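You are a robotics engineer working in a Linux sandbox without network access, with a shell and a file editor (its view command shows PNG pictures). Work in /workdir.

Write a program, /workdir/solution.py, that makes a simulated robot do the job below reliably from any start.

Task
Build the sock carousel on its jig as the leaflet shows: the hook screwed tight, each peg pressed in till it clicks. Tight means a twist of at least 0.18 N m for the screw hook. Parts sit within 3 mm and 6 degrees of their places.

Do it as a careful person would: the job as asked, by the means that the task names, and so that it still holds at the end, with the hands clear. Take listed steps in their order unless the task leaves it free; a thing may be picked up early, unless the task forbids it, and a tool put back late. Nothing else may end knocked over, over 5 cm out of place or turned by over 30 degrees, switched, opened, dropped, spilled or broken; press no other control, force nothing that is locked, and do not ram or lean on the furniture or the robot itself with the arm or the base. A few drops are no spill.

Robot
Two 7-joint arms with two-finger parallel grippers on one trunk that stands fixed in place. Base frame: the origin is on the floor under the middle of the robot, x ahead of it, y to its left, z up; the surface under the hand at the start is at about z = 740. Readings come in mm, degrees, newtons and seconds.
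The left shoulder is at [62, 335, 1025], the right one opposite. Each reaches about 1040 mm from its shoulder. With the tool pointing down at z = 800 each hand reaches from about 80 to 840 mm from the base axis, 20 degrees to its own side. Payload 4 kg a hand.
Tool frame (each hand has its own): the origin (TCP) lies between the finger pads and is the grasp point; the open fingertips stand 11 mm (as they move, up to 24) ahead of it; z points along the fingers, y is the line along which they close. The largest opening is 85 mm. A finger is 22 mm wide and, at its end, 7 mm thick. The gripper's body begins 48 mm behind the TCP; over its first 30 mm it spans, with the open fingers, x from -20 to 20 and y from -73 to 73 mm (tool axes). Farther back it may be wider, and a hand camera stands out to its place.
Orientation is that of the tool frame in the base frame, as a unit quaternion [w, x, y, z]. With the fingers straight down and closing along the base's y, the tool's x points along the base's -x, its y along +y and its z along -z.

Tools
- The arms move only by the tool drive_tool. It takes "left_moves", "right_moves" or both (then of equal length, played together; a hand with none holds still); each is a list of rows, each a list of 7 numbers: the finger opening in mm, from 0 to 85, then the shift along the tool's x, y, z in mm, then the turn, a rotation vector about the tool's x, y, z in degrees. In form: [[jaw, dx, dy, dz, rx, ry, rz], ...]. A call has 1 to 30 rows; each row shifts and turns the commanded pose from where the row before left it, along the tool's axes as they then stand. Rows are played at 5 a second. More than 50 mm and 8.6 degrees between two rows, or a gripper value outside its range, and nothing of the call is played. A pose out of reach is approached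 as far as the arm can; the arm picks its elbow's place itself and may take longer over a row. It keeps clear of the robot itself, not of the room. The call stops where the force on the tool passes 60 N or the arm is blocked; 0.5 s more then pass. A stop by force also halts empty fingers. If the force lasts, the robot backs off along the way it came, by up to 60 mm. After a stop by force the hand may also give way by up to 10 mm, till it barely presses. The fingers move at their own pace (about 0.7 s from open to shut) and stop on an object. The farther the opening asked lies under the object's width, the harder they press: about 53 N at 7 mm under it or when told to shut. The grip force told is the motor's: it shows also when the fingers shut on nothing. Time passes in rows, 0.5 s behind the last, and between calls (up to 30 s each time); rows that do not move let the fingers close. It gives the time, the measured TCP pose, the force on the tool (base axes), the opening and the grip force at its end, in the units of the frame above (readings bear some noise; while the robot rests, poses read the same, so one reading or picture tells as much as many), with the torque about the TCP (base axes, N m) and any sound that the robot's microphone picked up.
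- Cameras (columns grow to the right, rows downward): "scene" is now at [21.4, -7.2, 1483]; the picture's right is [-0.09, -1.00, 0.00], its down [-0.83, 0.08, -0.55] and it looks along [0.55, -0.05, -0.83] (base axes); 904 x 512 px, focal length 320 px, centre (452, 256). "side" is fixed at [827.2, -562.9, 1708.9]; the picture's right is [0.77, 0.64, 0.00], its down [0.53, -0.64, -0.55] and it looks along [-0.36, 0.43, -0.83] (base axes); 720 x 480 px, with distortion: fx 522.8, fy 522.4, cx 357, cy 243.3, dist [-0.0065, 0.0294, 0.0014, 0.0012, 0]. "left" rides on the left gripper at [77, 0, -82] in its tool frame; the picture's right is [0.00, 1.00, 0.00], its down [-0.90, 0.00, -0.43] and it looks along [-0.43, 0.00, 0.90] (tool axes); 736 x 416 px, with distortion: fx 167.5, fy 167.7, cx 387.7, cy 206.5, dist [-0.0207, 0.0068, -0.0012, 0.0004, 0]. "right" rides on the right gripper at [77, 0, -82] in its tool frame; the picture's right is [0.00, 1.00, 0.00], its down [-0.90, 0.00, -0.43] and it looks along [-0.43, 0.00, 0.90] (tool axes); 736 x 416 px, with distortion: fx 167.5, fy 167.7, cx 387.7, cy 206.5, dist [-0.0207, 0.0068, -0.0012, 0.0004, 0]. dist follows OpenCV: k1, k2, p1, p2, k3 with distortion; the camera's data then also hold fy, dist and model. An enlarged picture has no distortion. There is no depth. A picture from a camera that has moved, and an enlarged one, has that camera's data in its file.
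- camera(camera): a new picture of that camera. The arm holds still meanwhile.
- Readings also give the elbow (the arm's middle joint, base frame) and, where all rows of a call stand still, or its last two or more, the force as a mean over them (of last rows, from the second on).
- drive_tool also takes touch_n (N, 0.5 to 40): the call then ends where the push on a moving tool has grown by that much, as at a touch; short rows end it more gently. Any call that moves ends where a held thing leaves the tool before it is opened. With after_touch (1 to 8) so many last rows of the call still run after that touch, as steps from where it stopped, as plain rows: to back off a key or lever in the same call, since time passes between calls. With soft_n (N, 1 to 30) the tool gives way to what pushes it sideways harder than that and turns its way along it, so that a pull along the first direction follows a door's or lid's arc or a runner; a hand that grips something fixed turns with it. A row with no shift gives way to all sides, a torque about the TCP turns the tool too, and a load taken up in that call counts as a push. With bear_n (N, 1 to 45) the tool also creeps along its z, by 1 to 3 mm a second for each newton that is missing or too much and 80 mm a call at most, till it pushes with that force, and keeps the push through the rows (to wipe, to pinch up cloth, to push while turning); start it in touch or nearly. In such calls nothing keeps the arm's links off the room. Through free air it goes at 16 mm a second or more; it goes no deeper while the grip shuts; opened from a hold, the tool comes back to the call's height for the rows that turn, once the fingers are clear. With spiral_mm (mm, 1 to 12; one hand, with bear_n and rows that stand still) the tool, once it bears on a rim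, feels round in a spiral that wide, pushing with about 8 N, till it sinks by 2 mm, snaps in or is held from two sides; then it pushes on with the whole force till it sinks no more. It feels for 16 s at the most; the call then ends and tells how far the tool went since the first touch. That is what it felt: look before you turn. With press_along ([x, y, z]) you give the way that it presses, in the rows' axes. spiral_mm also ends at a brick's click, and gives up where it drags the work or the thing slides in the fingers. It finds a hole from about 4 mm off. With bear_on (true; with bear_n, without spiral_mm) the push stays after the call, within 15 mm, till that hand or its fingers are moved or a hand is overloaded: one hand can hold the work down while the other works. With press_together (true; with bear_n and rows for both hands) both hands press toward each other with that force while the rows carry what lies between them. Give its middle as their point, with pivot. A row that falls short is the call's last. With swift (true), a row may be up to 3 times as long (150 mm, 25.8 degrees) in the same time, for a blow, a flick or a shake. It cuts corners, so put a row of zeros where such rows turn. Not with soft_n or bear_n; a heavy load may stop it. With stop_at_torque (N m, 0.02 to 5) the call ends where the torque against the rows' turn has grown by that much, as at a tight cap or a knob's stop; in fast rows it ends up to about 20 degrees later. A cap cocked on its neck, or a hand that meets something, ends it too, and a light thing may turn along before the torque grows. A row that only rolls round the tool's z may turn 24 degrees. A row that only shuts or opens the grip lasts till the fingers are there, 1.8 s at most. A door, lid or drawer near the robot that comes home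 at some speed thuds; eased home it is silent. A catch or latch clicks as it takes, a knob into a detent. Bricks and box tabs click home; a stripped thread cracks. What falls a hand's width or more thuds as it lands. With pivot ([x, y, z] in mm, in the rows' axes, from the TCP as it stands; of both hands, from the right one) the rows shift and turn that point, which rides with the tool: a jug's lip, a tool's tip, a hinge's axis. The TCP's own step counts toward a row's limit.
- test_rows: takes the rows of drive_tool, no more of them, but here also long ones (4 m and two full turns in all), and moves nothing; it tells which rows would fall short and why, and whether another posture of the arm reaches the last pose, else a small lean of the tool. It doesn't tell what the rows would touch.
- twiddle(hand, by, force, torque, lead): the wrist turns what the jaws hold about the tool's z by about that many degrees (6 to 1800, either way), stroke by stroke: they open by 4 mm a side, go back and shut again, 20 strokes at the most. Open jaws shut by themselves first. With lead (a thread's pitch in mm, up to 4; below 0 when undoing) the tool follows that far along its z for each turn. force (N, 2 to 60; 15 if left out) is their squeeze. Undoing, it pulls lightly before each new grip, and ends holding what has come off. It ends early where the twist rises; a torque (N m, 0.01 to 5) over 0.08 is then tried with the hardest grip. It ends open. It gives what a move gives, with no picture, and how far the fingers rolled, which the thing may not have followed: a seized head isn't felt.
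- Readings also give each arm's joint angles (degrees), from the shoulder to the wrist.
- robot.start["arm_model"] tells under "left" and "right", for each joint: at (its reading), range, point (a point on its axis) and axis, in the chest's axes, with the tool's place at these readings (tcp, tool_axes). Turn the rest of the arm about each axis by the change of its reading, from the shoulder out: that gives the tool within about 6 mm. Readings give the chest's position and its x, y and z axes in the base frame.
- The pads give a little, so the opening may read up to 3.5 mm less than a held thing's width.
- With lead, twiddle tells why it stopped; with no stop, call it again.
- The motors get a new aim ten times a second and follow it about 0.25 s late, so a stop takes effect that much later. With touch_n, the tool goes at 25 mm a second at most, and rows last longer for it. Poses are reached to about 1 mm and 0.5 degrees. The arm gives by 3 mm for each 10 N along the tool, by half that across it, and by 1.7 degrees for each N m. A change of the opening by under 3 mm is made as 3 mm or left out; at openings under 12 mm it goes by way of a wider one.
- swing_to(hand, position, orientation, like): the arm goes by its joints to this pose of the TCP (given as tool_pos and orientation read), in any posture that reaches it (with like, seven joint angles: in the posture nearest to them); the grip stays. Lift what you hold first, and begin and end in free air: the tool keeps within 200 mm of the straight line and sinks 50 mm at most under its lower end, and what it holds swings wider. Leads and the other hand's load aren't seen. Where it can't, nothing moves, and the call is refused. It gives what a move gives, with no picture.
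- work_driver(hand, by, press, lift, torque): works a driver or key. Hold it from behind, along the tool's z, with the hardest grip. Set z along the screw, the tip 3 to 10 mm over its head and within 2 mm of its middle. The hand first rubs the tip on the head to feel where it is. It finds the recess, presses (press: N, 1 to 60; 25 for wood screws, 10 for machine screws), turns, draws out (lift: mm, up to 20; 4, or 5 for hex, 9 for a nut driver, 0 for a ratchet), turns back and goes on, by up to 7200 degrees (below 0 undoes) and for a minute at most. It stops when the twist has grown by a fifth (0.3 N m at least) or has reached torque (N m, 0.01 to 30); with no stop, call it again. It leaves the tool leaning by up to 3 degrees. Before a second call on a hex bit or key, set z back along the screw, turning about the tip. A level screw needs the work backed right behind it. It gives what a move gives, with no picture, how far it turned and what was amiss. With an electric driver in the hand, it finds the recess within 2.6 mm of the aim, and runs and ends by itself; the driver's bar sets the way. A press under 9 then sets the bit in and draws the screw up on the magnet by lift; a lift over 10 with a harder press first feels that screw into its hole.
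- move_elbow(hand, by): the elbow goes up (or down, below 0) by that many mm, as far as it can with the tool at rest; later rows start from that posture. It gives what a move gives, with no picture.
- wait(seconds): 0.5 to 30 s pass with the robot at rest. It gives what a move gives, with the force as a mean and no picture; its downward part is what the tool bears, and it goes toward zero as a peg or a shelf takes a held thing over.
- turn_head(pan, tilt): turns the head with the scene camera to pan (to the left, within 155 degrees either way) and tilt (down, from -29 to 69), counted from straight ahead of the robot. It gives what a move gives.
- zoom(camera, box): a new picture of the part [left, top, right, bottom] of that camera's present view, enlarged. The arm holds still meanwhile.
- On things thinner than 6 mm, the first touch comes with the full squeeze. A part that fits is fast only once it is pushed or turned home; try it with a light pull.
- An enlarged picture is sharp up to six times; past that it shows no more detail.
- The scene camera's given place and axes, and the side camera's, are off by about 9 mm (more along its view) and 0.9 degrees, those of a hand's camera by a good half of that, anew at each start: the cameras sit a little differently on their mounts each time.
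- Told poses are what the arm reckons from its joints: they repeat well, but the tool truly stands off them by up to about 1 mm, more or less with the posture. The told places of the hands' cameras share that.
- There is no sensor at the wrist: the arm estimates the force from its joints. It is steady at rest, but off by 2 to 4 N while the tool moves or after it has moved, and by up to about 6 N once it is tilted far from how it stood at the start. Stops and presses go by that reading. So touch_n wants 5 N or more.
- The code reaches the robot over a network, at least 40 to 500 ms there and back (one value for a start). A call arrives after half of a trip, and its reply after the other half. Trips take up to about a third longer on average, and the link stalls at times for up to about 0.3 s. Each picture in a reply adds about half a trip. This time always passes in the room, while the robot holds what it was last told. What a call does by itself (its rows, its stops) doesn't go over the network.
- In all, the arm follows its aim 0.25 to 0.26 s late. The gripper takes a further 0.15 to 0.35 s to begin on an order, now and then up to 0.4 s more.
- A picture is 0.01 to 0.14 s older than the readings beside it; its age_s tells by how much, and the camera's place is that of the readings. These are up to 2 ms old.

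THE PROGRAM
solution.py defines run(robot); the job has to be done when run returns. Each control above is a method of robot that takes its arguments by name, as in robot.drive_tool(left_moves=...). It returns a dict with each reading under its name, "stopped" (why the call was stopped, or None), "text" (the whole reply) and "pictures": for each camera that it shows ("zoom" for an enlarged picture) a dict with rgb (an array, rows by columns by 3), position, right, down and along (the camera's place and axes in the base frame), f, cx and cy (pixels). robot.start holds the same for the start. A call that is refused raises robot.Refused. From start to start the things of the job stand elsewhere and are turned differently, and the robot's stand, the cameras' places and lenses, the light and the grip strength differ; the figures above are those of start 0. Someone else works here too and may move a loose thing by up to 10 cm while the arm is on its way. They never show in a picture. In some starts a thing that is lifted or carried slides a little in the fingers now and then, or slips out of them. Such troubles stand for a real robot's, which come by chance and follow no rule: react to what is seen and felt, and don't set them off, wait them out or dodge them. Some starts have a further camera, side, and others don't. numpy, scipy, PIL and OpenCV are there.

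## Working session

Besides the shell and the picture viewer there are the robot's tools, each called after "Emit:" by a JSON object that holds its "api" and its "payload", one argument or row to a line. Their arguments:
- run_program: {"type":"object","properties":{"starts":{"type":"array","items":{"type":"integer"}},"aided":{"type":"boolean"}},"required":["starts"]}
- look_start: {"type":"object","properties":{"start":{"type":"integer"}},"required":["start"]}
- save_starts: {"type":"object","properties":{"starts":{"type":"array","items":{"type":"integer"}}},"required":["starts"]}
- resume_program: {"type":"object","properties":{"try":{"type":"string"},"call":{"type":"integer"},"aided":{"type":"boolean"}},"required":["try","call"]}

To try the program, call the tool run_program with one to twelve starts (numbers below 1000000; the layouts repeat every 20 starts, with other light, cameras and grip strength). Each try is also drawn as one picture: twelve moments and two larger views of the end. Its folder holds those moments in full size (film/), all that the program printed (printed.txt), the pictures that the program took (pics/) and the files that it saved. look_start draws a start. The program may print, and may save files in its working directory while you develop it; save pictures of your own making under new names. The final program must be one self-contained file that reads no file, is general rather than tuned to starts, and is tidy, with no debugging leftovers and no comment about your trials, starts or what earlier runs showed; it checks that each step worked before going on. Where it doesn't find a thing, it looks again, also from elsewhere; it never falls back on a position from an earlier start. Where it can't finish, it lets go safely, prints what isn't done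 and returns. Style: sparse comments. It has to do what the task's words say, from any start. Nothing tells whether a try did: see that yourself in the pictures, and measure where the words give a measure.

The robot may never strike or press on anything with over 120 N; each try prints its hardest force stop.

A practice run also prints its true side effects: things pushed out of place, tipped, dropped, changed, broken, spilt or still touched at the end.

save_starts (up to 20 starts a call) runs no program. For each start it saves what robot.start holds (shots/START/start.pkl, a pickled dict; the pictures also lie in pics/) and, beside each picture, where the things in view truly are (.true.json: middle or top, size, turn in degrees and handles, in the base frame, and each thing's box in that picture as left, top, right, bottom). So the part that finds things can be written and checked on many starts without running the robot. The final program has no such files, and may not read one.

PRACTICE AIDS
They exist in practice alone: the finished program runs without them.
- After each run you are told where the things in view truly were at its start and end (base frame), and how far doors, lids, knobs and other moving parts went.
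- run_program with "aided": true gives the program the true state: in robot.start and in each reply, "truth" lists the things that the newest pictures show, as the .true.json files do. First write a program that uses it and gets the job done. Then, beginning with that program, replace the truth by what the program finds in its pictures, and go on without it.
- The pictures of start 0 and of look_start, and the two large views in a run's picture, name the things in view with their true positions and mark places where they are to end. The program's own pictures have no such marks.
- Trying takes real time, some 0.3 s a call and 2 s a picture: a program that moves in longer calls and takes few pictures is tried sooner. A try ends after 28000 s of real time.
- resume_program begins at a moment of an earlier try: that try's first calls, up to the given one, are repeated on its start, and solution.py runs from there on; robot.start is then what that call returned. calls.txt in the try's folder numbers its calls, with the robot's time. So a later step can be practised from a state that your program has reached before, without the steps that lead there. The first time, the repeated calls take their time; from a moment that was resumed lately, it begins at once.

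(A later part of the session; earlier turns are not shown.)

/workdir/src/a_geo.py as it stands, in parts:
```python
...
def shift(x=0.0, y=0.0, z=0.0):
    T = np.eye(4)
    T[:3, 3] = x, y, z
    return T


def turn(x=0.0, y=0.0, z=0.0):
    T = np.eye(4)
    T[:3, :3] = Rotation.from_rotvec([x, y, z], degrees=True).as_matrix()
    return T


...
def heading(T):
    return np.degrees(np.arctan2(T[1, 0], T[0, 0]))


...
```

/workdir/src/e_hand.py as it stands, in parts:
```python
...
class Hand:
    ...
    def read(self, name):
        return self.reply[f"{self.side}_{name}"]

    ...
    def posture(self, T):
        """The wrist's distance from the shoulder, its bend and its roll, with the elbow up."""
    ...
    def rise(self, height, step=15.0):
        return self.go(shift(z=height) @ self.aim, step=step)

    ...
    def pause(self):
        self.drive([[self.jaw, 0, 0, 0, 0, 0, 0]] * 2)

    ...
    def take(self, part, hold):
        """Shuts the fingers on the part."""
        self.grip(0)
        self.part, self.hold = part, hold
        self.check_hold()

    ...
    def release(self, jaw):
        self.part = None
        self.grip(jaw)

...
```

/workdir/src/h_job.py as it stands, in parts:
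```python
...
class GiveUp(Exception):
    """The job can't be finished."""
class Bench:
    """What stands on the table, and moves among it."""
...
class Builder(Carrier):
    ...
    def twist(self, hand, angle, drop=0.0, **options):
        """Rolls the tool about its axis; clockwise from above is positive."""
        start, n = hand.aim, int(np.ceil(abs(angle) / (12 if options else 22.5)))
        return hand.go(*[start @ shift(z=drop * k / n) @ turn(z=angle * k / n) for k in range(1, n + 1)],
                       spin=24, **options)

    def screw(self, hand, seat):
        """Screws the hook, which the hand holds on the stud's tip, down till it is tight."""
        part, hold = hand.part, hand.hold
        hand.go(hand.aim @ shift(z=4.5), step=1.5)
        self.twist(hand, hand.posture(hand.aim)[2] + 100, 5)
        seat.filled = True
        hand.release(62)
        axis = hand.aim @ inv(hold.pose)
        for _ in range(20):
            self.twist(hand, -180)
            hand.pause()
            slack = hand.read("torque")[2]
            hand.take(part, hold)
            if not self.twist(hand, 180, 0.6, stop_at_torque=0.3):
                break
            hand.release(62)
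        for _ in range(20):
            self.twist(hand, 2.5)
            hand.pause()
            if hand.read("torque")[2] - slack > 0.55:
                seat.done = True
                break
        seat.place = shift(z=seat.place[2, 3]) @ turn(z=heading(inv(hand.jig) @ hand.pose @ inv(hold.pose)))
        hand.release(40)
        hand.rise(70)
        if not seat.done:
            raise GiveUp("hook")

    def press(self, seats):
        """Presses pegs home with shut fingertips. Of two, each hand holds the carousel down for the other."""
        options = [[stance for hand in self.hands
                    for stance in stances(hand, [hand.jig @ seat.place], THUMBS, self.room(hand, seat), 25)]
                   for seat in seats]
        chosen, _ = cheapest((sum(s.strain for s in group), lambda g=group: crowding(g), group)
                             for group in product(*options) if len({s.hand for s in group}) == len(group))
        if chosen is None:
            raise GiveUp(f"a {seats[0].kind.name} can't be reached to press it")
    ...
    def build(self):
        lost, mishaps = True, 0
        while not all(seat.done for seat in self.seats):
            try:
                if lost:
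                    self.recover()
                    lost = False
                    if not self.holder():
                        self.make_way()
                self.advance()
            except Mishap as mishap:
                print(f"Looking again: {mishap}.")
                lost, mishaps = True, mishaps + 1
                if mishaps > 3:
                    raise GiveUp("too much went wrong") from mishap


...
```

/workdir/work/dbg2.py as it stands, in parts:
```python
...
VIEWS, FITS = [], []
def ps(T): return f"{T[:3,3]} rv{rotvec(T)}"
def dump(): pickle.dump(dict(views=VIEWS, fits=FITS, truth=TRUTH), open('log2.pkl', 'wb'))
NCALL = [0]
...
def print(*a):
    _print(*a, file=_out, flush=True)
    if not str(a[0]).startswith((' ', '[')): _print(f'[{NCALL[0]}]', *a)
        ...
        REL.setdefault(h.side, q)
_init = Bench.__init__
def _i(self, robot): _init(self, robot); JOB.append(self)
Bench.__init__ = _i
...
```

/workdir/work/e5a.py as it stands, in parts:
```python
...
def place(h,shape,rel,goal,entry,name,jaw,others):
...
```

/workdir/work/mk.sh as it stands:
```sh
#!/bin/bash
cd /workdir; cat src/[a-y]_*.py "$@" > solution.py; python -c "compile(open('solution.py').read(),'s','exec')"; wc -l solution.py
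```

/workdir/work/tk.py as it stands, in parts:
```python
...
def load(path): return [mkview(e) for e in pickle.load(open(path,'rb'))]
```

Emit:
{"api": "resume_program", "payload": {
  "try": "runs/027_start0",
  "call": 317,
  "aided": true
}}

```text
start 0: the program ran to its end; ended at 587 s after 30 calls; force stops 1, the hardest at 60 N; side effects: pc hook is still touched; picture: runs/029_start0/film.png
truly, at the start (base frame, mm): carousel hub middle [621.0, -120.0, 763.0], turned 48.0 degrees; carousel arm middle [403.0, 220.0, 746.0], turned 57.0 degrees; carousel arm middle [657.0, 194.0, 746.0], turned -67.0 degrees; carousel arm middle [517.0, 270.0, 746.0], turned -108.0 degrees; carousel arm middle [725.0, 437.0, 746.0], turned -78.0 degrees; hub cover middle [487.0, -458.0, 745.0], turned 24.0 degrees; red hanging peg middle [410.0, -183.0, 787.0], turned -87.0 degrees; yellow hanging peg middle [473.0, -229.0, 787.0], turned -87.0 degrees; red hanging peg middle [475.0, -279.0, 787.0], turned -87.0 degrees; yellow hanging peg middle [419.0, -333.0, 787.0], turned -87.0 degrees; red hanging peg middle [413.0, -233.0, 787.0], turned -87.0 degrees; yellow hanging peg middle [470.0, -179.0, 787.0], turned -87.0 degrees; red hanging peg middle [416.0, -283.0, 787.0], turned -87.0 degrees; yellow hanging peg middle [478.0, -329.0, 787.0], turned -87.0 degrees; screw hook middle [581.0, -246.0, 751.0], turned 168.0 degrees; peg rest middle [444.0, -256.0, 775.0], turned -87.0 degrees
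truly, at the end (base frame, mm): carousel hub middle [515.0, 50.0, 842.0], turned 34.0 degrees; carousel arm middle [560.0, -23.0, 837.0], turned -59.0 degrees; carousel arm middle [442.0, 5.0, 837.0], turned -149.0 degrees; carousel arm middle [588.0, 95.0, 836.0], turned 31.0 degrees; carousel arm middle [467.0, 122.0, 836.0], turned 123.0 degrees; hub cover middle [514.0, 51.0, 847.0], turned -105.0 degrees; red hanging peg middle [410.0, -183.0, 787.0], turned -87.0 degrees; yellow hanging peg middle [473.0, -229.0, 787.0], turned -87.0 degrees; red hanging peg middle [475.0, -279.0, 787.0], turned -87.0 degrees; yellow hanging peg middle [419.0, -333.0, 787.0], turned -87.0 degrees; red hanging peg middle [413.0, -233.0, 787.0], turned -87.0 degrees; yellow hanging peg middle [470.0, -179.0, 787.0], turned -87.0 degrees; red hanging peg middle [416.0, -283.0, 787.0], turned -87.0 degrees; yellow hanging peg middle [478.0, -329.0, 787.0], turned -87.0 degrees; screw hook middle [515.0, 51.0, 894.0], turned -152.0 degrees; peg rest middle [444.0, -256.0, 775.0], turned -87.0 degrees
-15 T -0.41 F [0.7, 2.8, -2.5] hub 41 arms 1.0 hook -139 
-30 T -0.2 F [-0.9, 3.7, -1.6] hub 42 arms 1.0 hook -124 
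-45 T -0.21 F [1.8, 1.7, -2.8] hub 42 arms 1.0 hook -108 
-60 T 0.07 F [2.2, 0.9, -0.3] hub 43 arms 1.0 hook -92 
-75 T 0.04 F [0.7, -1.5, -1.1] hub 46 arms 0.5 hook -77 
-90 T 0.02 F [0.9, 2.4, -3.0] hub 49 arms 0.0 hook -61 
-105 T 0.12 F [-0.1, 2.9, -1.6] hub 49 arms 0.0 hook -47 
-104 T 0.06 F [-1.1, 0.9, -0.6] hub 48 arms 0.0 hook -48 
-103 T 0.03 F [-1.6, -0.6, -1.7] hub 47 arms 0.0 hook -48 
-102 T 0.01 F [-0.5, -0.4, -1.4] hub 46 arms 0.0 hook -49 
-101 T 0.09 F [-0.1, -1.0, -0.9] hub 45 arms 0.0 hook -50 
-100 T 0.06 F [0.1, 0.8, -2.1] hub 44 arms 0.0 hook -51 
-99 T 0.08 F [0.5, -0.5, -3.3] hub 43 arms 0.0 hook -52 
push T 0.1 F [-0.5, 0.3, 1.9] hub 43 arms 0.0 hook -52 
push T 0.12 F [-1.2, 0.6, 6.8] hub 43 arms 0.0 hook -52 
push T 0.12 F [-2.2, 0.7, 11.9] hub 44 arms 0.0 hook -52 
-89 T 0.05 F [-1.3, 2.3, 14.3] hub 44 arms 0.0 hook -62 
-79 T 0.05 F [-3.5, 0.9, 13.6] hub 44 arms 0.0 hook -72 
-69 T 0.14 F [-3.6, 1.8, 16.3] hub 44 arms 0.0 hook -82 
-59 T 0.19 F [-1.8, 3.6, 14.3] hub 44 arms 0.0 hook -91 
-49 T 0.24 F [-2.9, 4.2, 13.0] hub 43 arms 0.0 hook -101 
-39 T 0.3 F [-2.7, 3.0, 15.8] hub 43 arms 0.0 hook -110 
-29 T -0.14 F [-0.8, -2.0, -1.6] hub 49 arms -0.75 hook -117 
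-19 T 0.5 F [-0.1, -2.6, -1.3] hub 48 arms -0.75 hook -121 
-9 T 0.38 F [-1.8, -1.8, 0.8] hub 48 arms -1.0 hook -130 
1 T 0.64 F [-3.9, -3.2, 0.1] hub 47 arms -1.0 hook -138 
lift T 0.22 F [0.4, -0.8, -3.6] hub 45 arms -2.75 hook -141 
4 T 0.05 F [3.0, 0.9, -4.4] hub 40 arms -7.5 hook -145 
7 T 0.09 F [-0.1, -2.1, -4.7] hub 37 arms -10.75 hook -149 
10 T 0.04 F [0.6, 1.2, -4.0] hub 34 arms -13.5 hook -152
```

```bash
cd /workdir; grep "\[289\]" runs/027_start0/trace.txt | cut -c1-300; cat > solution.py <<'EOF'
import numpy as np
def run(robot):
    out=open('o.txt','w')
    def show(tag, r):
        T=r['truth']
        g=lambda n:[t for t in T if n in t['name']]
        print(tag, 'T', r['left_torque'][2], 'F', r['left_force'], 'z', r['left_tool_pos'][2], 'hub', int(g('carousel hub')[0]['yaw']), 'arms', sum((t['yaw']-45+45)%90-45 for t in g('arm'))/4, 'hook', int(g('hook')[0]['yaw']), g('hook')[0]['centre'][2], r.get('heard') or '', r['stopped'] or '', file=out, flush=True)
    Z=[0,0,0,0,0,0,0]
    tot=[0]
    def tw(a,n):
        for k in range(n):
            tot[0]+=a
            show(tot[0], robot.drive_tool(left_moves=[[0,0,0,0,0,0,a],Z,Z]))
    tw(-15,7)
    tw(1,5)
    for k in range(3): show('push', robot.drive_tool(left_moves=[[0,0,0,3,0,0,0],Z,Z]))
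    tw(10,5)
    tw(4,13)
    show('open', robot.drive_tool(left_moves=[[40,0,0,0,0,0,0]]))
EOF
```

```text
      [289] t516.1 left [513.8  50.6 902.4] F[1.1, 2.1, -0.5] gap 7 heard None  stopped in row 15 (left hand): the torque grew by the amount asked; the commanded pose is now the measured one
```

Emit:
{"api": "resume_program", "payload": {
  "try": "runs/027_start0",
  "call": 317,
  "aided": true
}}

```text
start 0: the program ran to its end; ended at 593 s after 34 calls; force stops 0; side effects: none; picture: runs/030_start0/film.png
truly, at the start (base frame, mm): carousel hub middle [621.0, -120.0, 763.0], turned 48.0 degrees; carousel arm middle [403.0, 220.0, 746.0], turned 57.0 degrees; carousel arm middle [657.0, 194.0, 746.0], turned -67.0 degrees; carousel arm middle [517.0, 270.0, 746.0], turned -108.0 degrees; carousel arm middle [725.0, 437.0, 746.0], turned -78.0 degrees; hub cover middle [487.0, -458.0, 745.0], turned 24.0 degrees; red hanging peg middle [410.0, -183.0, 787.0], turned -87.0 degrees; yellow hanging peg middle [473.0, -229.0, 787.0], turned -87.0 degrees; red hanging peg middle [475.0, -279.0, 787.0], turned -87.0 degrees; yellow hanging peg middle [419.0, -333.0, 787.0], turned -87.0 degrees; red hanging peg middle [413.0, -233.0, 787.0], turned -87.0 degrees; yellow hanging peg middle [470.0, -179.0, 787.0], turned -87.0 degrees; red hanging peg middle [416.0, -283.0, 787.0], turned -87.0 degrees; yellow hanging peg middle [478.0, -329.0, 787.0], turned -87.0 degrees; screw hook middle [581.0, -246.0, 751.0], turned 168.0 degrees; peg rest middle [444.0, -256.0, 775.0], turned -87.0 degrees
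truly, at the end (base frame, mm): carousel hub middle [513.0, 50.0, 833.0], turned 44.0 degrees; carousel arm middle [574.0, -10.0, 828.0], turned -45.0 degrees; carousel arm middle [452.0, -10.0, 828.0], turned -136.0 degrees; carousel arm middle [574.0, 111.0, 828.0], turned 45.0 degrees; carousel arm middle [452.0, 111.0, 828.0], turned 135.0 degrees; hub cover middle [513.0, 50.0, 839.0], turned -91.0 degrees; red hanging peg middle [410.0, -183.0, 787.0], turned -87.0 degrees; yellow hanging peg middle [473.0, -229.0, 787.0], turned -87.0 degrees; red hanging peg middle [475.0, -279.0, 787.0], turned -87.0 degrees; yellow hanging peg middle [419.0, -333.0, 787.0], turned -87.0 degrees; red hanging peg middle [413.0, -233.0, 787.0], turned -87.0 degrees; yellow hanging peg middle [470.0, -179.0, 787.0], turned -87.0 degrees; red hanging peg middle [416.0, -283.0, 787.0], turned -87.0 degrees; yellow hanging peg middle [478.0, -329.0, 787.0], turned -87.0 degrees; screw hook middle [513.0, 50.0, 885.0], turned -143.0 degrees; peg rest middle [444.0, -256.0, 775.0], turned -87.0 degrees
```

```bash
cd /workdir; tail -28 runs/030_start0/o.txt | cut -c1-330
```

```text
-105 T 0.12 F [-0.1, 2.9, -1.6] z 902.5 hub 49 arms 0.0 hook -47 885.0  
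-104 T 0.06 F [-1.1, 0.9, -0.6] z 902.5 hub 48 arms 0.0 hook -48 885.0  
-103 T 0.03 F [-1.6, -0.6, -1.7] z 902.5 hub 47 arms 0.0 hook -48 885.0  
-102 T 0.01 F [-0.5, -0.4, -1.4] z 902.5 hub 46 arms 0.0 hook -49 885.0  
-101 T 0.09 F [-0.1, -1.0, -0.9] z 902.5 hub 45 arms 0.0 hook -50 885.0  
-100 T 0.06 F [0.1, 0.8, -2.1] z 902.4 hub 44 arms 0.0 hook -51 885.0  
push T 0.06 F [-0.4, 0.8, 3.2] z 902.4 hub 44 arms 0.0 hook -51 885.0  
push T 0.05 F [-1.3, 1.1, 8.4] z 902.4 hub 44 arms 0.0 hook -51 885.0  
push T 0.07 F [-2.4, 1.3, 13.7] z 902.4 hub 44 arms 0.0 hook -51 885.0  
-90 T 0.13 F [-1.4, 1.9, 14.3] z 902.4 hub 44 arms 0.0 hook -61 885.0  
-80 T 0.05 F [-1.6, 2.1, 13.7] z 902.3 hub 44 arms 0.0 hook -71 885.0  
-70 T 0.07 F [-3.8, 2.4, 14.1] z 902.3 hub 44 arms 0.0 hook -81 885.0  
-60 T 0.18 F [-4.0, 1.8, 16.1] z 902.3 hub 44 arms 0.0 hook -90 885.0  
-50 T 0.28 F [-1.8, 3.3, 14.4] z 902.1 hub 44 arms 0.0 hook -100 885.0  
-46 T 0.33 F [-0.3, 2.6, 13.7] z 902.1 hub 44 arms 0.0 hook -103 885.0  
-42 T 0.38 F [-1.9, 2.6, 14.4] z 902.1 hub 44 arms 0.0 hook -107 885.0  
-38 T 0.48 F [-2.7, 2.5, 13.7] z 902.1 hub 44 arms 0.0 hook -110 885.0  
-34 T 0.45 F [-0.8, 2.3, 12.9] z 902.1 hub 44 arms 0.0 hook -114 885.0  
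-30 T 0.44 F [-0.1, 2.4, 15.3] z 902.1 hub 44 arms -0.25 hook -117 885.0  
-26 T 0.52 F [0.5, -1.0, 14.0] z 902.1 hub 44 arms -0.25 hook -120 885.0  
-22 T 0.65 F [-1.1, 1.6, 13.6] z 902.1 hub 44 arms -0.25 hook -124 885.0  
-18 T 0.64 F [-1.5, 1.4, 14.8] z 902.2 hub 44 arms -0.25 hook -127 885.0  
-14 T 0.77 F [-3.1, 0.1, 14.6] z 902.2 hub 44 arms -0.25 hook -130 885.0  
-10 T 0.82 F [-2.7, 3.0, 13.7] z 902.2 hub 44 arms -0.25 hook -133 885.0  
-6 T 1.01 F [0.1, 0.0, 15.5] z 902.3 hub 44 arms -0.25 hook -137 885.0  
-2 T 1.18 F [-2.0, 0.6, 13.7] z 902.3 hub 44 arms -0.25 hook -140 885.0  
2 T 1.11 F [-3.5, -0.1, 15.8] z 902.3 hub 44 arms -0.25 hook -143 885.0  
open T 0.09 F [-0.1, -1.7, -0.9] z 902.6 hub 44 arms -0.25 hook -143 885.0  
```

```bash
cd /workdir; python - <<'EOF'
p='src/h_job.py'; s=open(p).read()
old=s[s.index("    def screw(self, hand, seat):"):s.index("    def press(self, seats):")]
new='''    def regrip(self, hand, low):
        """Takes the hook's ring anew, by half turns, with the wrist's roll just above `low`."""
        part, hold = hand.part, hand.hold
        back = (hand.posture(hand.aim)[2] - low) // 180 * 180
        if back:
            hand.release(62)
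            self.twist(hand, back)
            hand.take(part, hold)

    def tighten(self, hand):
        """Tightens the snug hook with the hub in the middle of its play on the key.

        Turning back drags the hub to one end of the play; a push keeps it in the middle afterward.
        """
        self.regrip(hand, -115)
        self.twist(hand, -78)
        self.twist(hand, 3.8)
        hand.pause()
        slack = hand.read("torque")[2]
        if not (hand.go(hand.aim @ shift(z=9), step=3) and self.twist(hand, 40)):
            return False
        for _ in range(18):
            if not self.twist(hand, 4):
                return False
            hand.pause()
            if hand.read("torque")[2] - slack > 0.55:
                return True
        hand.rise(9)
        return False

    def screw(self, hand, seat):
        """Screws the hook, which the hand holds on the stud, down till it is tight."""
        hand.go(hand.aim @ shift(z=4.5), step=1.5)
        self.twist(hand, hand.posture(hand.aim)[2] + 95, 3)
        seat.filled = True
        for _ in range(22):
            self.regrip(hand, -20)
            if not self.twist(hand, hand.posture(hand.aim)[2] + 95, 0.7, stop_at_torque=0.3) and self.tighten(hand):
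                seat.done = True
                break
        seat.place = shift(z=seat.place[2, 3]) @ turn(z=heading(inv(hand.jig) @ hand.pose @ inv(hand.hold.pose)))
        hand.aim = hand.pose
        hand.release(40)
        hand.rise(70)
        if not seat.done:
            raise GiveUp("hook")

'''
s=s.replace(old,new)
s=s.replace("if mishaps > 3:","if mishaps > 5:")
open(p,'w').write(s)

p='work/dbg2.py'; s=open(p).read()
s=s.replace("dict(views=VIEWS, fits=FITS, truth=TRUTH)","dict(views=VIEWS, fits=FITS, truth=TRUTH, states=STATES)")
s=s.replace("_init = Bench.__init__\n","""STATES = {}
def _kn(k): return next(n for n in KINDS if KINDS[n] is k)
def _pp(p): return p and (_kn(p.kind), p.pose, p.kind.lies.index(p.lie) if p.lie else None)
def state(j):
    return pickle.loads(pickle.dumps(dict(jig=j.jig, rest=j.rest, leaflet=j.leaflet, seats=[(s.filled, s.done, s.place) for s in j.seats], loose=[_pp(p) for p in j.loose],
        hands=[dict(mount=h.mount, bias=h.bias, jig=h.jig, jaw=h.jaw, part=_pp(h.part), hold=h.part and (h.hold.pose, h.hold.width), lens={k: h.lens[k] for k in ('f', 'cx', 'cy')}) for h in j.hands])))
for _n in ('advance', 'recover', 'insert'):
    def _w(f):
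        def g(self, *a): STATES[NCALL[0]] = state(self); return f(self, *a)
        return g
    setattr(Builder, _n, _w(getattr(Builder, _n)))
_init = Bench.__init__
""")
open(p,'w').write(s)
EOF
work/mk.sh work/dbg2.py; grep -n -B3 -A3 "Looking again" runs/027_start0/trace.txt | cut -c1-260;  python -c "
import pickle; s=pickle.load(open('/workdir/shots/0/start.pkl','rb')); print([j['range'] for j in s['arm_model']['left']['joints']] if 'joints' in s['arm_model']['left'] else s['arm_model']['left'])" | cut -c1-400
```

```text
1778 solution.py
8-    v18 sight [2.51 2.16 0.  ] rv[0.   0.   1.93] 0.05 x 0.61
9-    v18 sight [1.2  2.05 0.  ] rv[ 0.    0.   -4.27] 0.04 x 0.50
10-    v18 sight [ 3.72 -2.03  0.  ] rv[ 0.    0.   -1.38] 0.05 x 0.77
11:Looking again: the hub isn't where it was.
12-[68] t93.9 survey 
13-    [('arm', [519.0, 271.0, 740.0], 0), ('arm', [728.0, 438.0, 740.0], 0), ('cover', [487.0, -459.0, 740.0], 0), ('arm', [659.0, 196.0, 740.0], 0), ('hub', [542.0, -180.0, 740.0], 0), ('arm', [405.0, 221.0, 740.0], 0), ('hook', [573.0, -287.0, 754.0], 96)] 
14-    v23 sight [-0.06  0.79  0.  ] rv[0.   0.   0.18] 0.87 x 0.88
{'at': [20.1, 35.69, -20.63, 51.3, 11.91, 94.63, 143.79], 'range': [[-175.0, 175.0], [-126.0, 126.0], [-175.0, 175.0], [2.0, 145.0], [-175.0, 175.0], [-117.0, 117.0], [-175.0, 175.0]], 'point': [[60.0, 330.0, -128.4], [61.8, 335.0, 0.0], [179.3, 298.9, 170.9], [290.8, 251.7, 343.0], [454.8, 124.3, 361.4], [540.0, 61.9, 370.1], [540.1, 61.7, 202.6]], 'axis': [[0.0, 0.0, -1.0], [0.3437, 0.9391, 0.0]
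```

Emit:
{"api": "run_program", "payload": {
  "starts": [1,2,3,4,5,6,7,8],
  "aided": true
}}

```text
start 1: the program ran to its end; ended at 1070 s after 636 calls; force stops 0; side effects: none; picture: runs/031_start1/film.png
truly, at the start (base frame, mm): carousel hub middle [640.0, -14.0, 763.0], turned 86.0 degrees; carousel arm middle [455.0, 357.0, 746.0], turned -172.0 degrees; carousel arm middle [314.0, 304.0, 746.0], turned 90.0 degrees; carousel arm middle [448.0, 215.0, 746.0], turned -120.0 degrees; carousel arm middle [573.0, 225.0, 746.0], turned 41.0 degrees; hub cover middle [710.0, -257.0, 745.0], turned -79.0 degrees; red hanging peg middle [471.0, -215.0, 787.0], turned -80.0 degrees; yellow hanging peg middle [539.0, -254.0, 787.0], turned -80.0 degrees; red hanging peg middle [548.0, -303.0, 787.0], turned -80.0 degrees; yellow hanging peg middle [498.0, -363.0, 787.0], turned -80.0 degrees; red hanging peg middle [480.0, -264.0, 787.0], turned -80.0 degrees; yellow hanging peg middle [530.0, -205.0, 787.0], turned -80.0 degrees; red hanging peg middle [489.0, -314.0, 787.0], turned -80.0 degrees; yellow hanging peg middle [557.0, -352.0, 787.0], turned -80.0 degrees; screw hook middle [445.0, -485.0, 751.0], turned -96.0 degrees; peg rest middle [514.0, -284.0, 775.0], turned -80.0 degrees
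truly, at the end (base frame, mm): carousel hub middle [413.0, 0.0, 833.0], turned 137.0 degrees; carousel arm middle [353.0, -61.0, 828.0], turned -136.0 degrees; carousel arm middle [352.0, 61.0, 828.0], turned 134.0 degrees; carousel arm middle [474.0, -61.0, 828.0], turned -45.0 degrees; carousel arm middle [474.0, 60.0, 828.0], turned 44.0 degrees; hub cover middle [413.0, 1.0, 839.0], turned -37.0 degrees; red hanging peg middle [350.0, -64.0, 811.0], turned 42.0 degrees; yellow hanging peg middle [314.0, 101.0, 811.0], turned -47.0 degrees; red hanging peg middle [477.0, 63.0, 811.0], turned 42.0 degrees; yellow hanging peg middle [513.0, -101.0, 811.0], turned 134.0 degrees; red hanging peg middle [350.0, 64.0, 811.0], turned -48.0 degrees; yellow hanging peg middle [313.0, -100.0, 811.0], turned 45.0 degrees; red hanging peg middle [477.0, -64.0, 811.0], turned 133.0 degrees; yellow hanging peg middle [514.0, 99.0, 811.0], turned 43.0 degrees; screw hook middle [413.0, -1.0, 885.0], turned -133.0 degrees; peg rest middle [514.0, -284.0, 775.0], turned -80.0 degrees
[193] Looking again: the hook isn't where it was.
[585] Looking again: the yellow peg can't be pressed that way.
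[632] The carousel is built.
[636] real 1311s robot 1069.6 calls 636 views 115

start 2: the program ran to its end; ended at 1129 s after 675 calls; force stops 0; side effects: none; picture: runs/031_start2/film.png
truly, at the start (base frame, mm): carousel hub middle [495.0, -275.0, 763.0], turned -48.0 degrees; carousel arm middle [226.0, 167.0, 746.0], turned -113.0 degrees; carousel arm middle [574.0, 167.0, 746.0], turned -112.0 degrees; carousel arm middle [385.0, 333.0, 746.0], turned -64.0 degrees; carousel arm middle [399.0, 134.0, 746.0], turned -3.0 degrees; hub cover middle [243.0, -345.0, 745.0], turned -142.0 degrees; red hanging peg middle [334.0, -297.0, 787.0], turned -85.0 degrees; yellow hanging peg middle [397.0, -342.0, 787.0], turned -85.0 degrees; red hanging peg middle [401.0, -392.0, 787.0], turned -85.0 degrees; yellow hanging peg middle [346.0, -447.0, 787.0], turned -85.0 degrees; red hanging peg middle [338.0, -347.0, 787.0], turned -85.0 degrees; yellow hanging peg middle [394.0, -292.0, 787.0], turned -85.0 degrees; red hanging peg middle [342.0, -397.0, 787.0], turned -85.0 degrees; yellow hanging peg middle [405.0, -442.0, 787.0], turned -85.0 degrees; screw hook middle [539.0, -448.0, 751.0], turned -11.0 degrees; peg rest middle [370.0, -370.0, 775.0], turned -85.0 degrees
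truly, at the end (base frame, mm): carousel hub middle [363.0, -50.0, 833.0], turned -45.0 degrees; carousel arm middle [302.0, -110.0, 828.0], turned -135.0 degrees; carousel arm middle [303.0, 11.0, 828.0], turned 135.0 degrees; carousel arm middle [424.0, -110.0, 828.0], turned -45.0 degrees; carousel arm middle [424.0, 10.0, 828.0], turned 45.0 degrees; hub cover middle [362.0, -50.0, 839.0], turned 146.0 degrees; red hanging peg middle [299.0, -113.0, 811.0], turned -135.0 degrees; yellow hanging peg middle [464.0, -150.0, 811.0], turned -46.0 degrees; red hanging peg middle [300.0, 14.0, 811.0], turned -45.0 degrees; yellow hanging peg middle [262.0, -150.0, 811.0], turned 44.0 degrees; red hanging peg middle [427.0, 13.0, 811.0], turned 44.0 degrees; yellow hanging peg middle [264.0, 51.0, 811.0], turned -47.0 degrees; red hanging peg middle [427.0, -113.0, 811.0], turned -46.0 degrees; yellow hanging peg middle [464.0, 50.0, 811.0], turned 44.0 degrees; screw hook middle [363.0, -50.0, 885.0], turned -149.0 degrees; peg rest middle [370.0, -370.0, 775.0], turned -85.0 degrees
[542] Looking again: the yellow peg can't be pressed that way.
[561] Looking again: the yellow peg can't be pressed that way.
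[580] Looking again: the yellow peg can't be pressed that way.
[628] Looking again: the yellow peg can't be pressed that way.
[671] The carousel is built.
[675] real 1285s robot 1128.5 calls 675 views 121

start 3: the program ran to its end; ended at 1039 s after 645 calls; force stops 0; side effects: none; picture: runs/031_start3/film.png
truly, at the start (base frame, mm): carousel hub middle [340.0, -133.0, 763.0], turned -144.0 degrees; carousel arm middle [366.0, 289.0, 746.0], turned 60.0 degrees; carousel arm middle [266.0, 203.0, 746.0], turned 77.0 degrees; carousel arm middle [461.0, 362.0, 746.0], turned -88.0 degrees; carousel arm middle [578.0, 284.0, 746.0], turned -59.0 degrees; hub cover middle [369.0, -414.0, 745.0], turned -161.0 degrees; red hanging peg middle [437.0, -152.0, 787.0], turned -89.0 degrees; yellow hanging peg middle [498.0, -201.0, 787.0], turned -89.0 degrees; red hanging peg middle [499.0, -251.0, 787.0], turned -89.0 degrees; yellow hanging peg middle [440.0, -302.0, 787.0], turned -89.0 degrees; red hanging peg middle [438.0, -202.0, 787.0], turned -89.0 degrees; yellow hanging peg middle [497.0, -151.0, 787.0], turned -89.0 degrees; red hanging peg middle [439.0, -252.0, 787.0], turned -89.0 degrees; yellow hanging peg middle [500.0, -301.0, 787.0], turned -89.0 degrees; screw hook middle [612.0, -135.0, 751.0], turned -21.0 degrees; peg rest middle [468.0, -227.0, 775.0], turned -89.0 degrees
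truly, at the end (base frame, mm): carousel hub middle [413.0, 50.0, 833.0], turned -135.0 degrees; carousel arm middle [474.0, -11.0, 828.0], turned -44.0 degrees; carousel arm middle [474.0, 110.0, 828.0], turned 45.0 degrees; carousel arm middle [353.0, 110.0, 828.0], turned 135.0 degrees; carousel arm middle [352.0, -11.0, 828.0], turned -135.0 degrees; hub cover middle [412.0, 50.0, 839.0], turned -79.0 degrees; red hanging peg middle [477.0, -14.0, 811.0], turned -45.0 degrees; yellow hanging peg middle [313.0, -50.0, 811.0], turned 45.0 degrees; red hanging peg middle [350.0, 113.0, 811.0], turned -46.0 degrees; yellow hanging peg middle [515.0, -50.0, 811.0], turned 135.0 degrees; red hanging peg middle [477.0, 113.0, 811.0], turned 43.0 degrees; yellow hanging peg middle [513.0, 149.0, 811.0], turned 44.0 degrees; red hanging peg middle [350.0, -13.0, 811.0], turned 43.0 degrees; yellow hanging peg middle [313.0, 150.0, 811.0], turned -47.0 degrees; screw hook middle [412.0, 49.0, 885.0], turned -166.0 degrees; peg rest middle [468.0, -227.0, 775.0], turned -89.0 degrees
[599] Looking again: the yellow peg can't be pressed that way.
[641] The carousel is built.
[645] real 1204s robot 1038.9 calls 645 views 111

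start 4: the program ran to its end; ended at 225 s after 190 calls; force stops 0; side effects: pc hub is still touched; picture: runs/031_start4/film.png
truly, at the start (base frame, mm): carousel hub middle [590.0, -112.0, 763.0], turned 114.0 degrees; carousel arm middle [493.0, 245.0, 746.0], turned -80.0 degrees; carousel arm middle [620.0, 342.0, 746.0], turned 63.0 degrees; carousel arm middle [579.0, 109.0, 746.0], turned -59.0 degrees; carousel arm middle [345.0, 233.0, 746.0], turned 63.0 degrees; hub cover middle [279.0, -395.0, 745.0], turned -83.0 degrees; red hanging peg middle [401.0, -182.0, 787.0], turned -102.0 degrees; yellow hanging peg middle [449.0, -243.0, 787.0], turned -102.0 degrees; red hanging peg middle [439.0, -292.0, 787.0], turned -102.0 degrees; yellow hanging peg middle [369.0, -328.0, 787.0], turned -102.0 degrees; red hanging peg middle [391.0, -231.0, 787.0], turned -102.0 degrees; yellow hanging peg middle [460.0, -194.0, 787.0], turned -102.0 degrees; red hanging peg middle [380.0, -279.0, 787.0], turned -102.0 degrees; yellow hanging peg middle [428.0, -341.0, 787.0], turned -102.0 degrees; screw hook middle [528.0, -490.0, 751.0], turned 178.0 degrees; peg rest middle [415.0, -261.0, 775.0], turned -102.0 degrees
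truly, at the end (base frame, mm): carousel hub middle [300.0, -470.0, 1058.0], turned 105.0 degrees; carousel arm middle [493.0, 245.0, 746.0], turned -80.0 degrees; carousel arm middle [620.0, 342.0, 746.0], turned 63.0 degrees; carousel arm middle [579.0, 109.0, 746.0], turned -59.0 degrees; carousel arm middle [345.0, 233.0, 746.0], turned 63.0 degrees; hub cover middle [279.0, -395.0, 745.0], turned -83.0 degrees; red hanging peg middle [401.0, -182.0, 787.0], turned -102.0 degrees; yellow hanging peg middle [449.0, -243.0, 787.0], turned -102.0 degrees; red hanging peg middle [439.0, -292.0, 787.0], turned -102.0 degrees; yellow hanging peg middle [369.0, -328.0, 787.0], turned -102.0 degrees; red hanging peg middle [391.0, -231.0, 787.0], turned -102.0 degrees; yellow hanging peg middle [460.0, -194.0, 787.0], turned -102.0 degrees; red hanging peg middle [380.0, -279.0, 787.0], turned -102.0 degrees; yellow hanging peg middle [428.0, -341.0, 787.0], turned -102.0 degrees; screw hook middle [528.0, -490.0, 751.0], turned 178.0 degrees; peg rest middle [415.0, -261.0, 775.0], turned -102.0 degrees
[44] Looking again: the right camera doesn't show the jig clearly.
[124] Looking again: the place for the hub can't be reached that way.
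[140] Looking again: the place for the hub can't be reached that way.
[156] Looking again: the place for the hub can't be reached that way.
[172] Looking again: the place for the hub can't be reached that way.
[188] Looking again: the place for the hub can't be reached that way.
[188] Stopped: too much went wrong. Not done: hub, arm, arm, arm, arm, cover, hook, red peg, red peg, red peg, red peg, yellow peg, yellow peg, yellow peg, yellow peg
[190] real 265s robot 224.9 calls 190 views 40

start 5: the program ran to its end; ended at 1322 s after 828 calls; force stops 0; side effects: pc peg yellow2 is still touched; picture: runs/031_start5/film.png
truly, at the start (base frame, mm): carousel hub middle [258.0, -79.0, 763.0], turned 175.0 degrees; carousel arm middle [280.0, 426.0, 746.0], turned -29.0 degrees; carousel arm middle [422.0, 306.0, 746.0], turned -4.0 degrees; carousel arm middle [393.0, 434.0, 746.0], turned 88.0 degrees; carousel arm middle [539.0, 433.0, 746.0], turned -87.0 degrees; hub cover middle [624.0, -229.0, 745.0], turned 156.0 degrees; red hanging peg middle [344.0, -113.0, 787.0], turned -76.0 degrees; yellow hanging peg middle [415.0, -147.0, 787.0], turned -76.0 degrees; red hanging peg middle [426.0, -196.0, 787.0], turned -76.0 degrees; yellow hanging peg middle [380.0, -259.0, 787.0], turned -76.0 degrees; red hanging peg middle [356.0, -162.0, 787.0], turned -76.0 degrees; yellow hanging peg middle [403.0, -99.0, 787.0], turned -76.0 degrees; red hanging peg middle [368.0, -210.0, 787.0], turned -76.0 degrees; yellow hanging peg middle [438.0, -244.0, 787.0], turned -76.0 degrees; screw hook middle [552.0, -108.0, 751.0], turned 128.0 degrees; peg rest middle [391.0, -179.0, 775.0], turned -76.0 degrees
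truly, at the end (base frame, mm): carousel hub middle [363.0, 150.0, 833.0], turned -135.0 degrees; carousel arm middle [303.0, 89.0, 828.0], turned -135.0 degrees; carousel arm middle [424.0, 211.0, 828.0], turned 45.0 degrees; carousel arm middle [425.0, 89.0, 828.0], turned -45.0 degrees; carousel arm middle [303.0, 210.0, 828.0], turned 134.0 degrees; hub cover middle [363.0, 149.0, 839.0], turned 46.0 degrees; red hanging peg middle [300.0, 86.0, 811.0], turned 44.0 degrees; yellow hanging peg middle [463.0, 251.0, 812.0], turned 47.0 degrees; red hanging peg middle [300.0, 213.0, 811.0], turned 136.0 degrees; yellow hanging peg middle [279.0, 293.0, 750.0], turned 14.0 degrees; red hanging peg middle [427.0, 86.0, 811.0], turned -45.0 degrees; yellow hanging peg middle [301.0, -469.0, 1007.0], turned 150.0 degrees; red hanging peg middle [427.0, 214.0, 811.0], turned 45.0 degrees; yellow hanging peg middle [263.0, 250.0, 811.0], turned 137.0 degrees; screw hook middle [362.0, 150.0, 885.0], turned 139.0 degrees; peg rest middle [391.0, -179.0, 775.0], turned -76.0 degrees
[68] Looking again: the hub isn't in the left hand.
[554] Looking again: the yellow peg doesn't go in.
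[574] Looking again: the yellow peg isn't in the right hand.
[679] Looking again: the yellow peg doesn't go in.
[722] Looking again: the yellow peg isn't in the right hand.
[826] Looking again: the yellow peg doesn't go in.
[826] Stopped: too much went wrong. Not done: yellow peg, yellow peg, yellow peg, yellow peg
[828] real 1685s robot 1322.2 calls 828 views 172

start 6: the program ran to its end; ended at 1032 s after 579 calls; force stops 0; side effects: none; picture: runs/031_start6/film.png
truly, at the start (base frame, mm): carousel hub middle [598.0, -140.0, 763.0], turned -175.0 degrees; carousel arm middle [400.0, 325.0, 746.0], turned 84.0 degrees; carousel arm middle [669.0, 204.0, 746.0], turned 163.0 degrees; carousel arm middle [491.0, 337.0, 746.0], turned 96.0 degrees; carousel arm middle [593.0, 470.0, 746.0], turned -123.0 degrees; hub cover middle [681.0, -300.0, 745.0], turned 121.0 degrees; red hanging peg middle [464.0, -166.0, 787.0], turned -92.0 degrees; yellow hanging peg middle [522.0, -218.0, 787.0], turned -92.0 degrees; red hanging peg middle [521.0, -267.0, 787.0], turned -92.0 degrees; yellow hanging peg middle [459.0, -316.0, 787.0], turned -92.0 degrees; red hanging peg middle [462.0, -216.0, 787.0], turned -92.0 degrees; yellow hanging peg middle [524.0, -168.0, 787.0], turned -92.0 degrees; red hanging peg middle [461.0, -266.0, 787.0], turned -92.0 degrees; yellow hanging peg middle [519.0, -317.0, 787.0], turned -92.0 degrees; screw hook middle [388.0, -256.0, 751.0], turned 3.0 degrees; peg rest middle [492.0, -242.0, 775.0], turned -92.0 degrees
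truly, at the end (base frame, mm): carousel hub middle [514.0, 50.0, 833.0], turned -136.0 degrees; carousel arm middle [574.0, -10.0, 828.0], turned -45.0 degrees; carousel arm middle [453.0, -11.0, 828.0], turned -135.0 degrees; carousel arm middle [574.0, 111.0, 828.0], turned 45.0 degrees; carousel arm middle [452.0, 110.0, 828.0], turned 136.0 degrees; hub cover middle [513.0, 51.0, 839.0], turned 168.0 degrees; red hanging peg middle [577.0, 114.0, 811.0], turned 43.0 degrees; yellow hanging peg middle [414.0, -50.0, 811.0], turned 45.0 degrees; red hanging peg middle [577.0, -13.0, 811.0], turned 136.0 degrees; yellow hanging peg middle [412.0, 149.0, 811.0], turned -43.0 degrees; red hanging peg middle [451.0, -14.0, 811.0], turned 44.0 degrees; yellow hanging peg middle [614.0, 150.0, 811.0], turned 46.0 degrees; red hanging peg middle [449.0, 113.0, 811.0], turned -44.0 degrees; yellow hanging peg middle [614.0, -50.0, 811.0], turned 135.0 degrees; screw hook middle [513.0, 50.0, 885.0], turned 137.0 degrees; peg rest middle [492.0, -242.0, 775.0], turned -92.0 degrees
[575] The carousel is built.
[579] real 1166s robot 1031.7 calls 579 views 103

start 7: the program ran to its end; ended at 1248 s after 764 calls; force stops 0; side effects: none; picture: runs/031_start7/film.png
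truly, at the start (base frame, mm): carousel hub middle [554.0, -89.0, 763.0], turned -72.0 degrees; carousel arm middle [290.0, 349.0, 746.0], turned 93.0 degrees; carousel arm middle [367.0, 482.0, 746.0], turned 111.0 degrees; carousel arm middle [443.0, 328.0, 746.0], turned 100.0 degrees; carousel arm middle [565.0, 215.0, 746.0], turned -77.0 degrees; hub cover middle [531.0, -217.0, 745.0], turned 103.0 degrees; red hanging peg middle [362.0, -176.0, 787.0], turned -95.0 degrees; yellow hanging peg middle [418.0, -230.0, 787.0], turned -95.0 degrees; red hanging peg middle [413.0, -280.0, 787.0], turned -95.0 degrees; yellow hanging peg middle [349.0, -325.0, 787.0], turned -95.0 degrees; red hanging peg middle [358.0, -225.0, 787.0], turned -95.0 degrees; yellow hanging peg middle [422.0, -181.0, 787.0], turned -95.0 degrees; red hanging peg middle [354.0, -275.0, 787.0], turned -95.0 degrees; yellow hanging peg middle [409.0, -330.0, 787.0], turned -95.0 degrees; screw hook middle [211.0, -164.0, 751.0], turned 152.0 degrees; peg rest middle [386.0, -253.0, 775.0], turned -95.0 degrees
truly, at the end (base frame, mm): carousel hub middle [363.0, 101.0, 833.0], turned -44.0 degrees; carousel arm middle [302.0, 161.0, 828.0], turned 135.0 degrees; carousel arm middle [424.0, 40.0, 828.0], turned -45.0 degrees; carousel arm middle [423.0, 162.0, 828.0], turned 45.0 degrees; carousel arm middle [303.0, 39.0, 828.0], turned -135.0 degrees; hub cover middle [363.0, 100.0, 839.0], turned 153.0 degrees; red hanging peg middle [427.0, 37.0, 811.0], turned -45.0 degrees; yellow hanging peg middle [463.0, 0.0, 812.0], turned 132.0 degrees; red hanging peg middle [299.0, 164.0, 811.0], turned -45.0 degrees; yellow hanging peg middle [263.0, 0.0, 811.0], turned -136.0 degrees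; red hanging peg middle [426.0, 164.0, 811.0], turned -136.0 degrees; yellow hanging peg middle [463.0, 201.0, 811.0], turned 45.0 degrees; red hanging peg middle [300.0, 37.0, 811.0], turned -135.0 degrees; yellow hanging peg middle [262.0, 201.0, 812.0], turned 131.0 degrees; screw hook middle [362.0, 101.0, 885.0], turned 155.0 degrees; peg rest middle [386.0, -253.0, 775.0], turned -95.0 degrees
[555] Looking again: the yellow peg doesn't go in.
[610] Looking again: the yellow peg doesn't go in.
[715] Looking again: the yellow peg can't be pressed that way.
[731] Looking again: the yellow peg can't be pressed that way.
[746] Looking again: the yellow peg can't be pressed that way.
[762] Looking again: the yellow peg can't be pressed that way.
[762] Stopped: too much went wrong. Not done: yellow peg, yellow peg
[764] real 1485s robot 1248.2 calls 764 views 144

start 8: the program ran to its end; ended at 979 s after 636 calls; force stops 0; side effects: none; picture: runs/031_start8/film.png
truly, at the start (base frame, mm): carousel hub middle [589.0, -136.0, 763.0], turned 53.0 degrees; carousel arm middle [349.0, 164.0, 746.0], turned -168.0 degrees; carousel arm middle [602.0, 40.0, 746.0], turned 79.0 degrees; carousel arm middle [324.0, 316.0, 746.0], turned -125.0 degrees; carousel arm middle [499.0, 259.0, 746.0], turned 29.0 degrees; hub cover middle [582.0, -291.0, 745.0], turned 172.0 degrees; red hanging peg middle [361.0, -237.0, 787.0], turned -115.0 degrees; yellow hanging peg middle [394.0, -308.0, 787.0], turned -115.0 degrees; red hanging peg middle [373.0, -353.0, 787.0], turned -115.0 degrees; yellow hanging peg middle [298.0, -373.0, 787.0], turned -115.0 degrees; red hanging peg middle [340.0, -282.0, 787.0], turned -115.0 degrees; yellow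 hanging peg middle [415.0, -262.0, 787.0], turned -115.0 degrees; red hanging peg middle [319.0, -328.0, 787.0], turned -115.0 degrees; yellow hanging peg middle [352.0, -398.0, 787.0], turned -115.0 degrees; screw hook middle [565.0, -404.0, 751.0], turned -62.0 degrees; carousel leaflet middle [779.0, 10.0, 873.0], turned -88.0 degrees
truly, at the end (base frame, mm): carousel hub middle [413.0, 0.0, 833.0], turned 137.0 degrees; carousel arm middle [353.0, 60.0, 828.0], turned 134.0 degrees; carousel arm middle [475.0, -61.0, 828.0], turned -45.0 degrees; carousel arm middle [352.0, -61.0, 828.0], turned -135.0 degrees; carousel arm middle [474.0, 60.0, 828.0], turned 44.0 degrees; hub cover middle [412.0, 0.0, 839.0], turned -132.0 degrees; red hanging peg middle [350.0, 63.0, 811.0], turned -44.0 degrees; yellow hanging peg middle [514.0, 99.0, 811.0], turned -134.0 degrees; red hanging peg middle [478.0, -64.0, 811.0], turned 136.0 degrees; yellow hanging peg middle [312.0, -100.0, 811.0], turned -135.0 degrees; red hanging peg middle [477.0, 63.0, 811.0], turned 47.0 degrees; yellow hanging peg middle [515.0, -100.0, 811.0], turned 136.0 degrees; red hanging peg middle [349.0, -64.0, 811.0], turned 45.0 degrees; yellow hanging peg middle [314.0, 101.0, 811.0], turned -45.0 degrees; screw hook middle [413.0, -1.0, 885.0], turned -132.0 degrees; peg rest middle [357.0, -318.0, 775.0], turned -115.0 degrees
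[564] Looking again: the yellow peg can't be pressed that way.
[585] Looking again: the yellow peg can't be pressed that way.
[632] The carousel is built.
[636] real 1177s robot 979.1 calls 636 views 115
```

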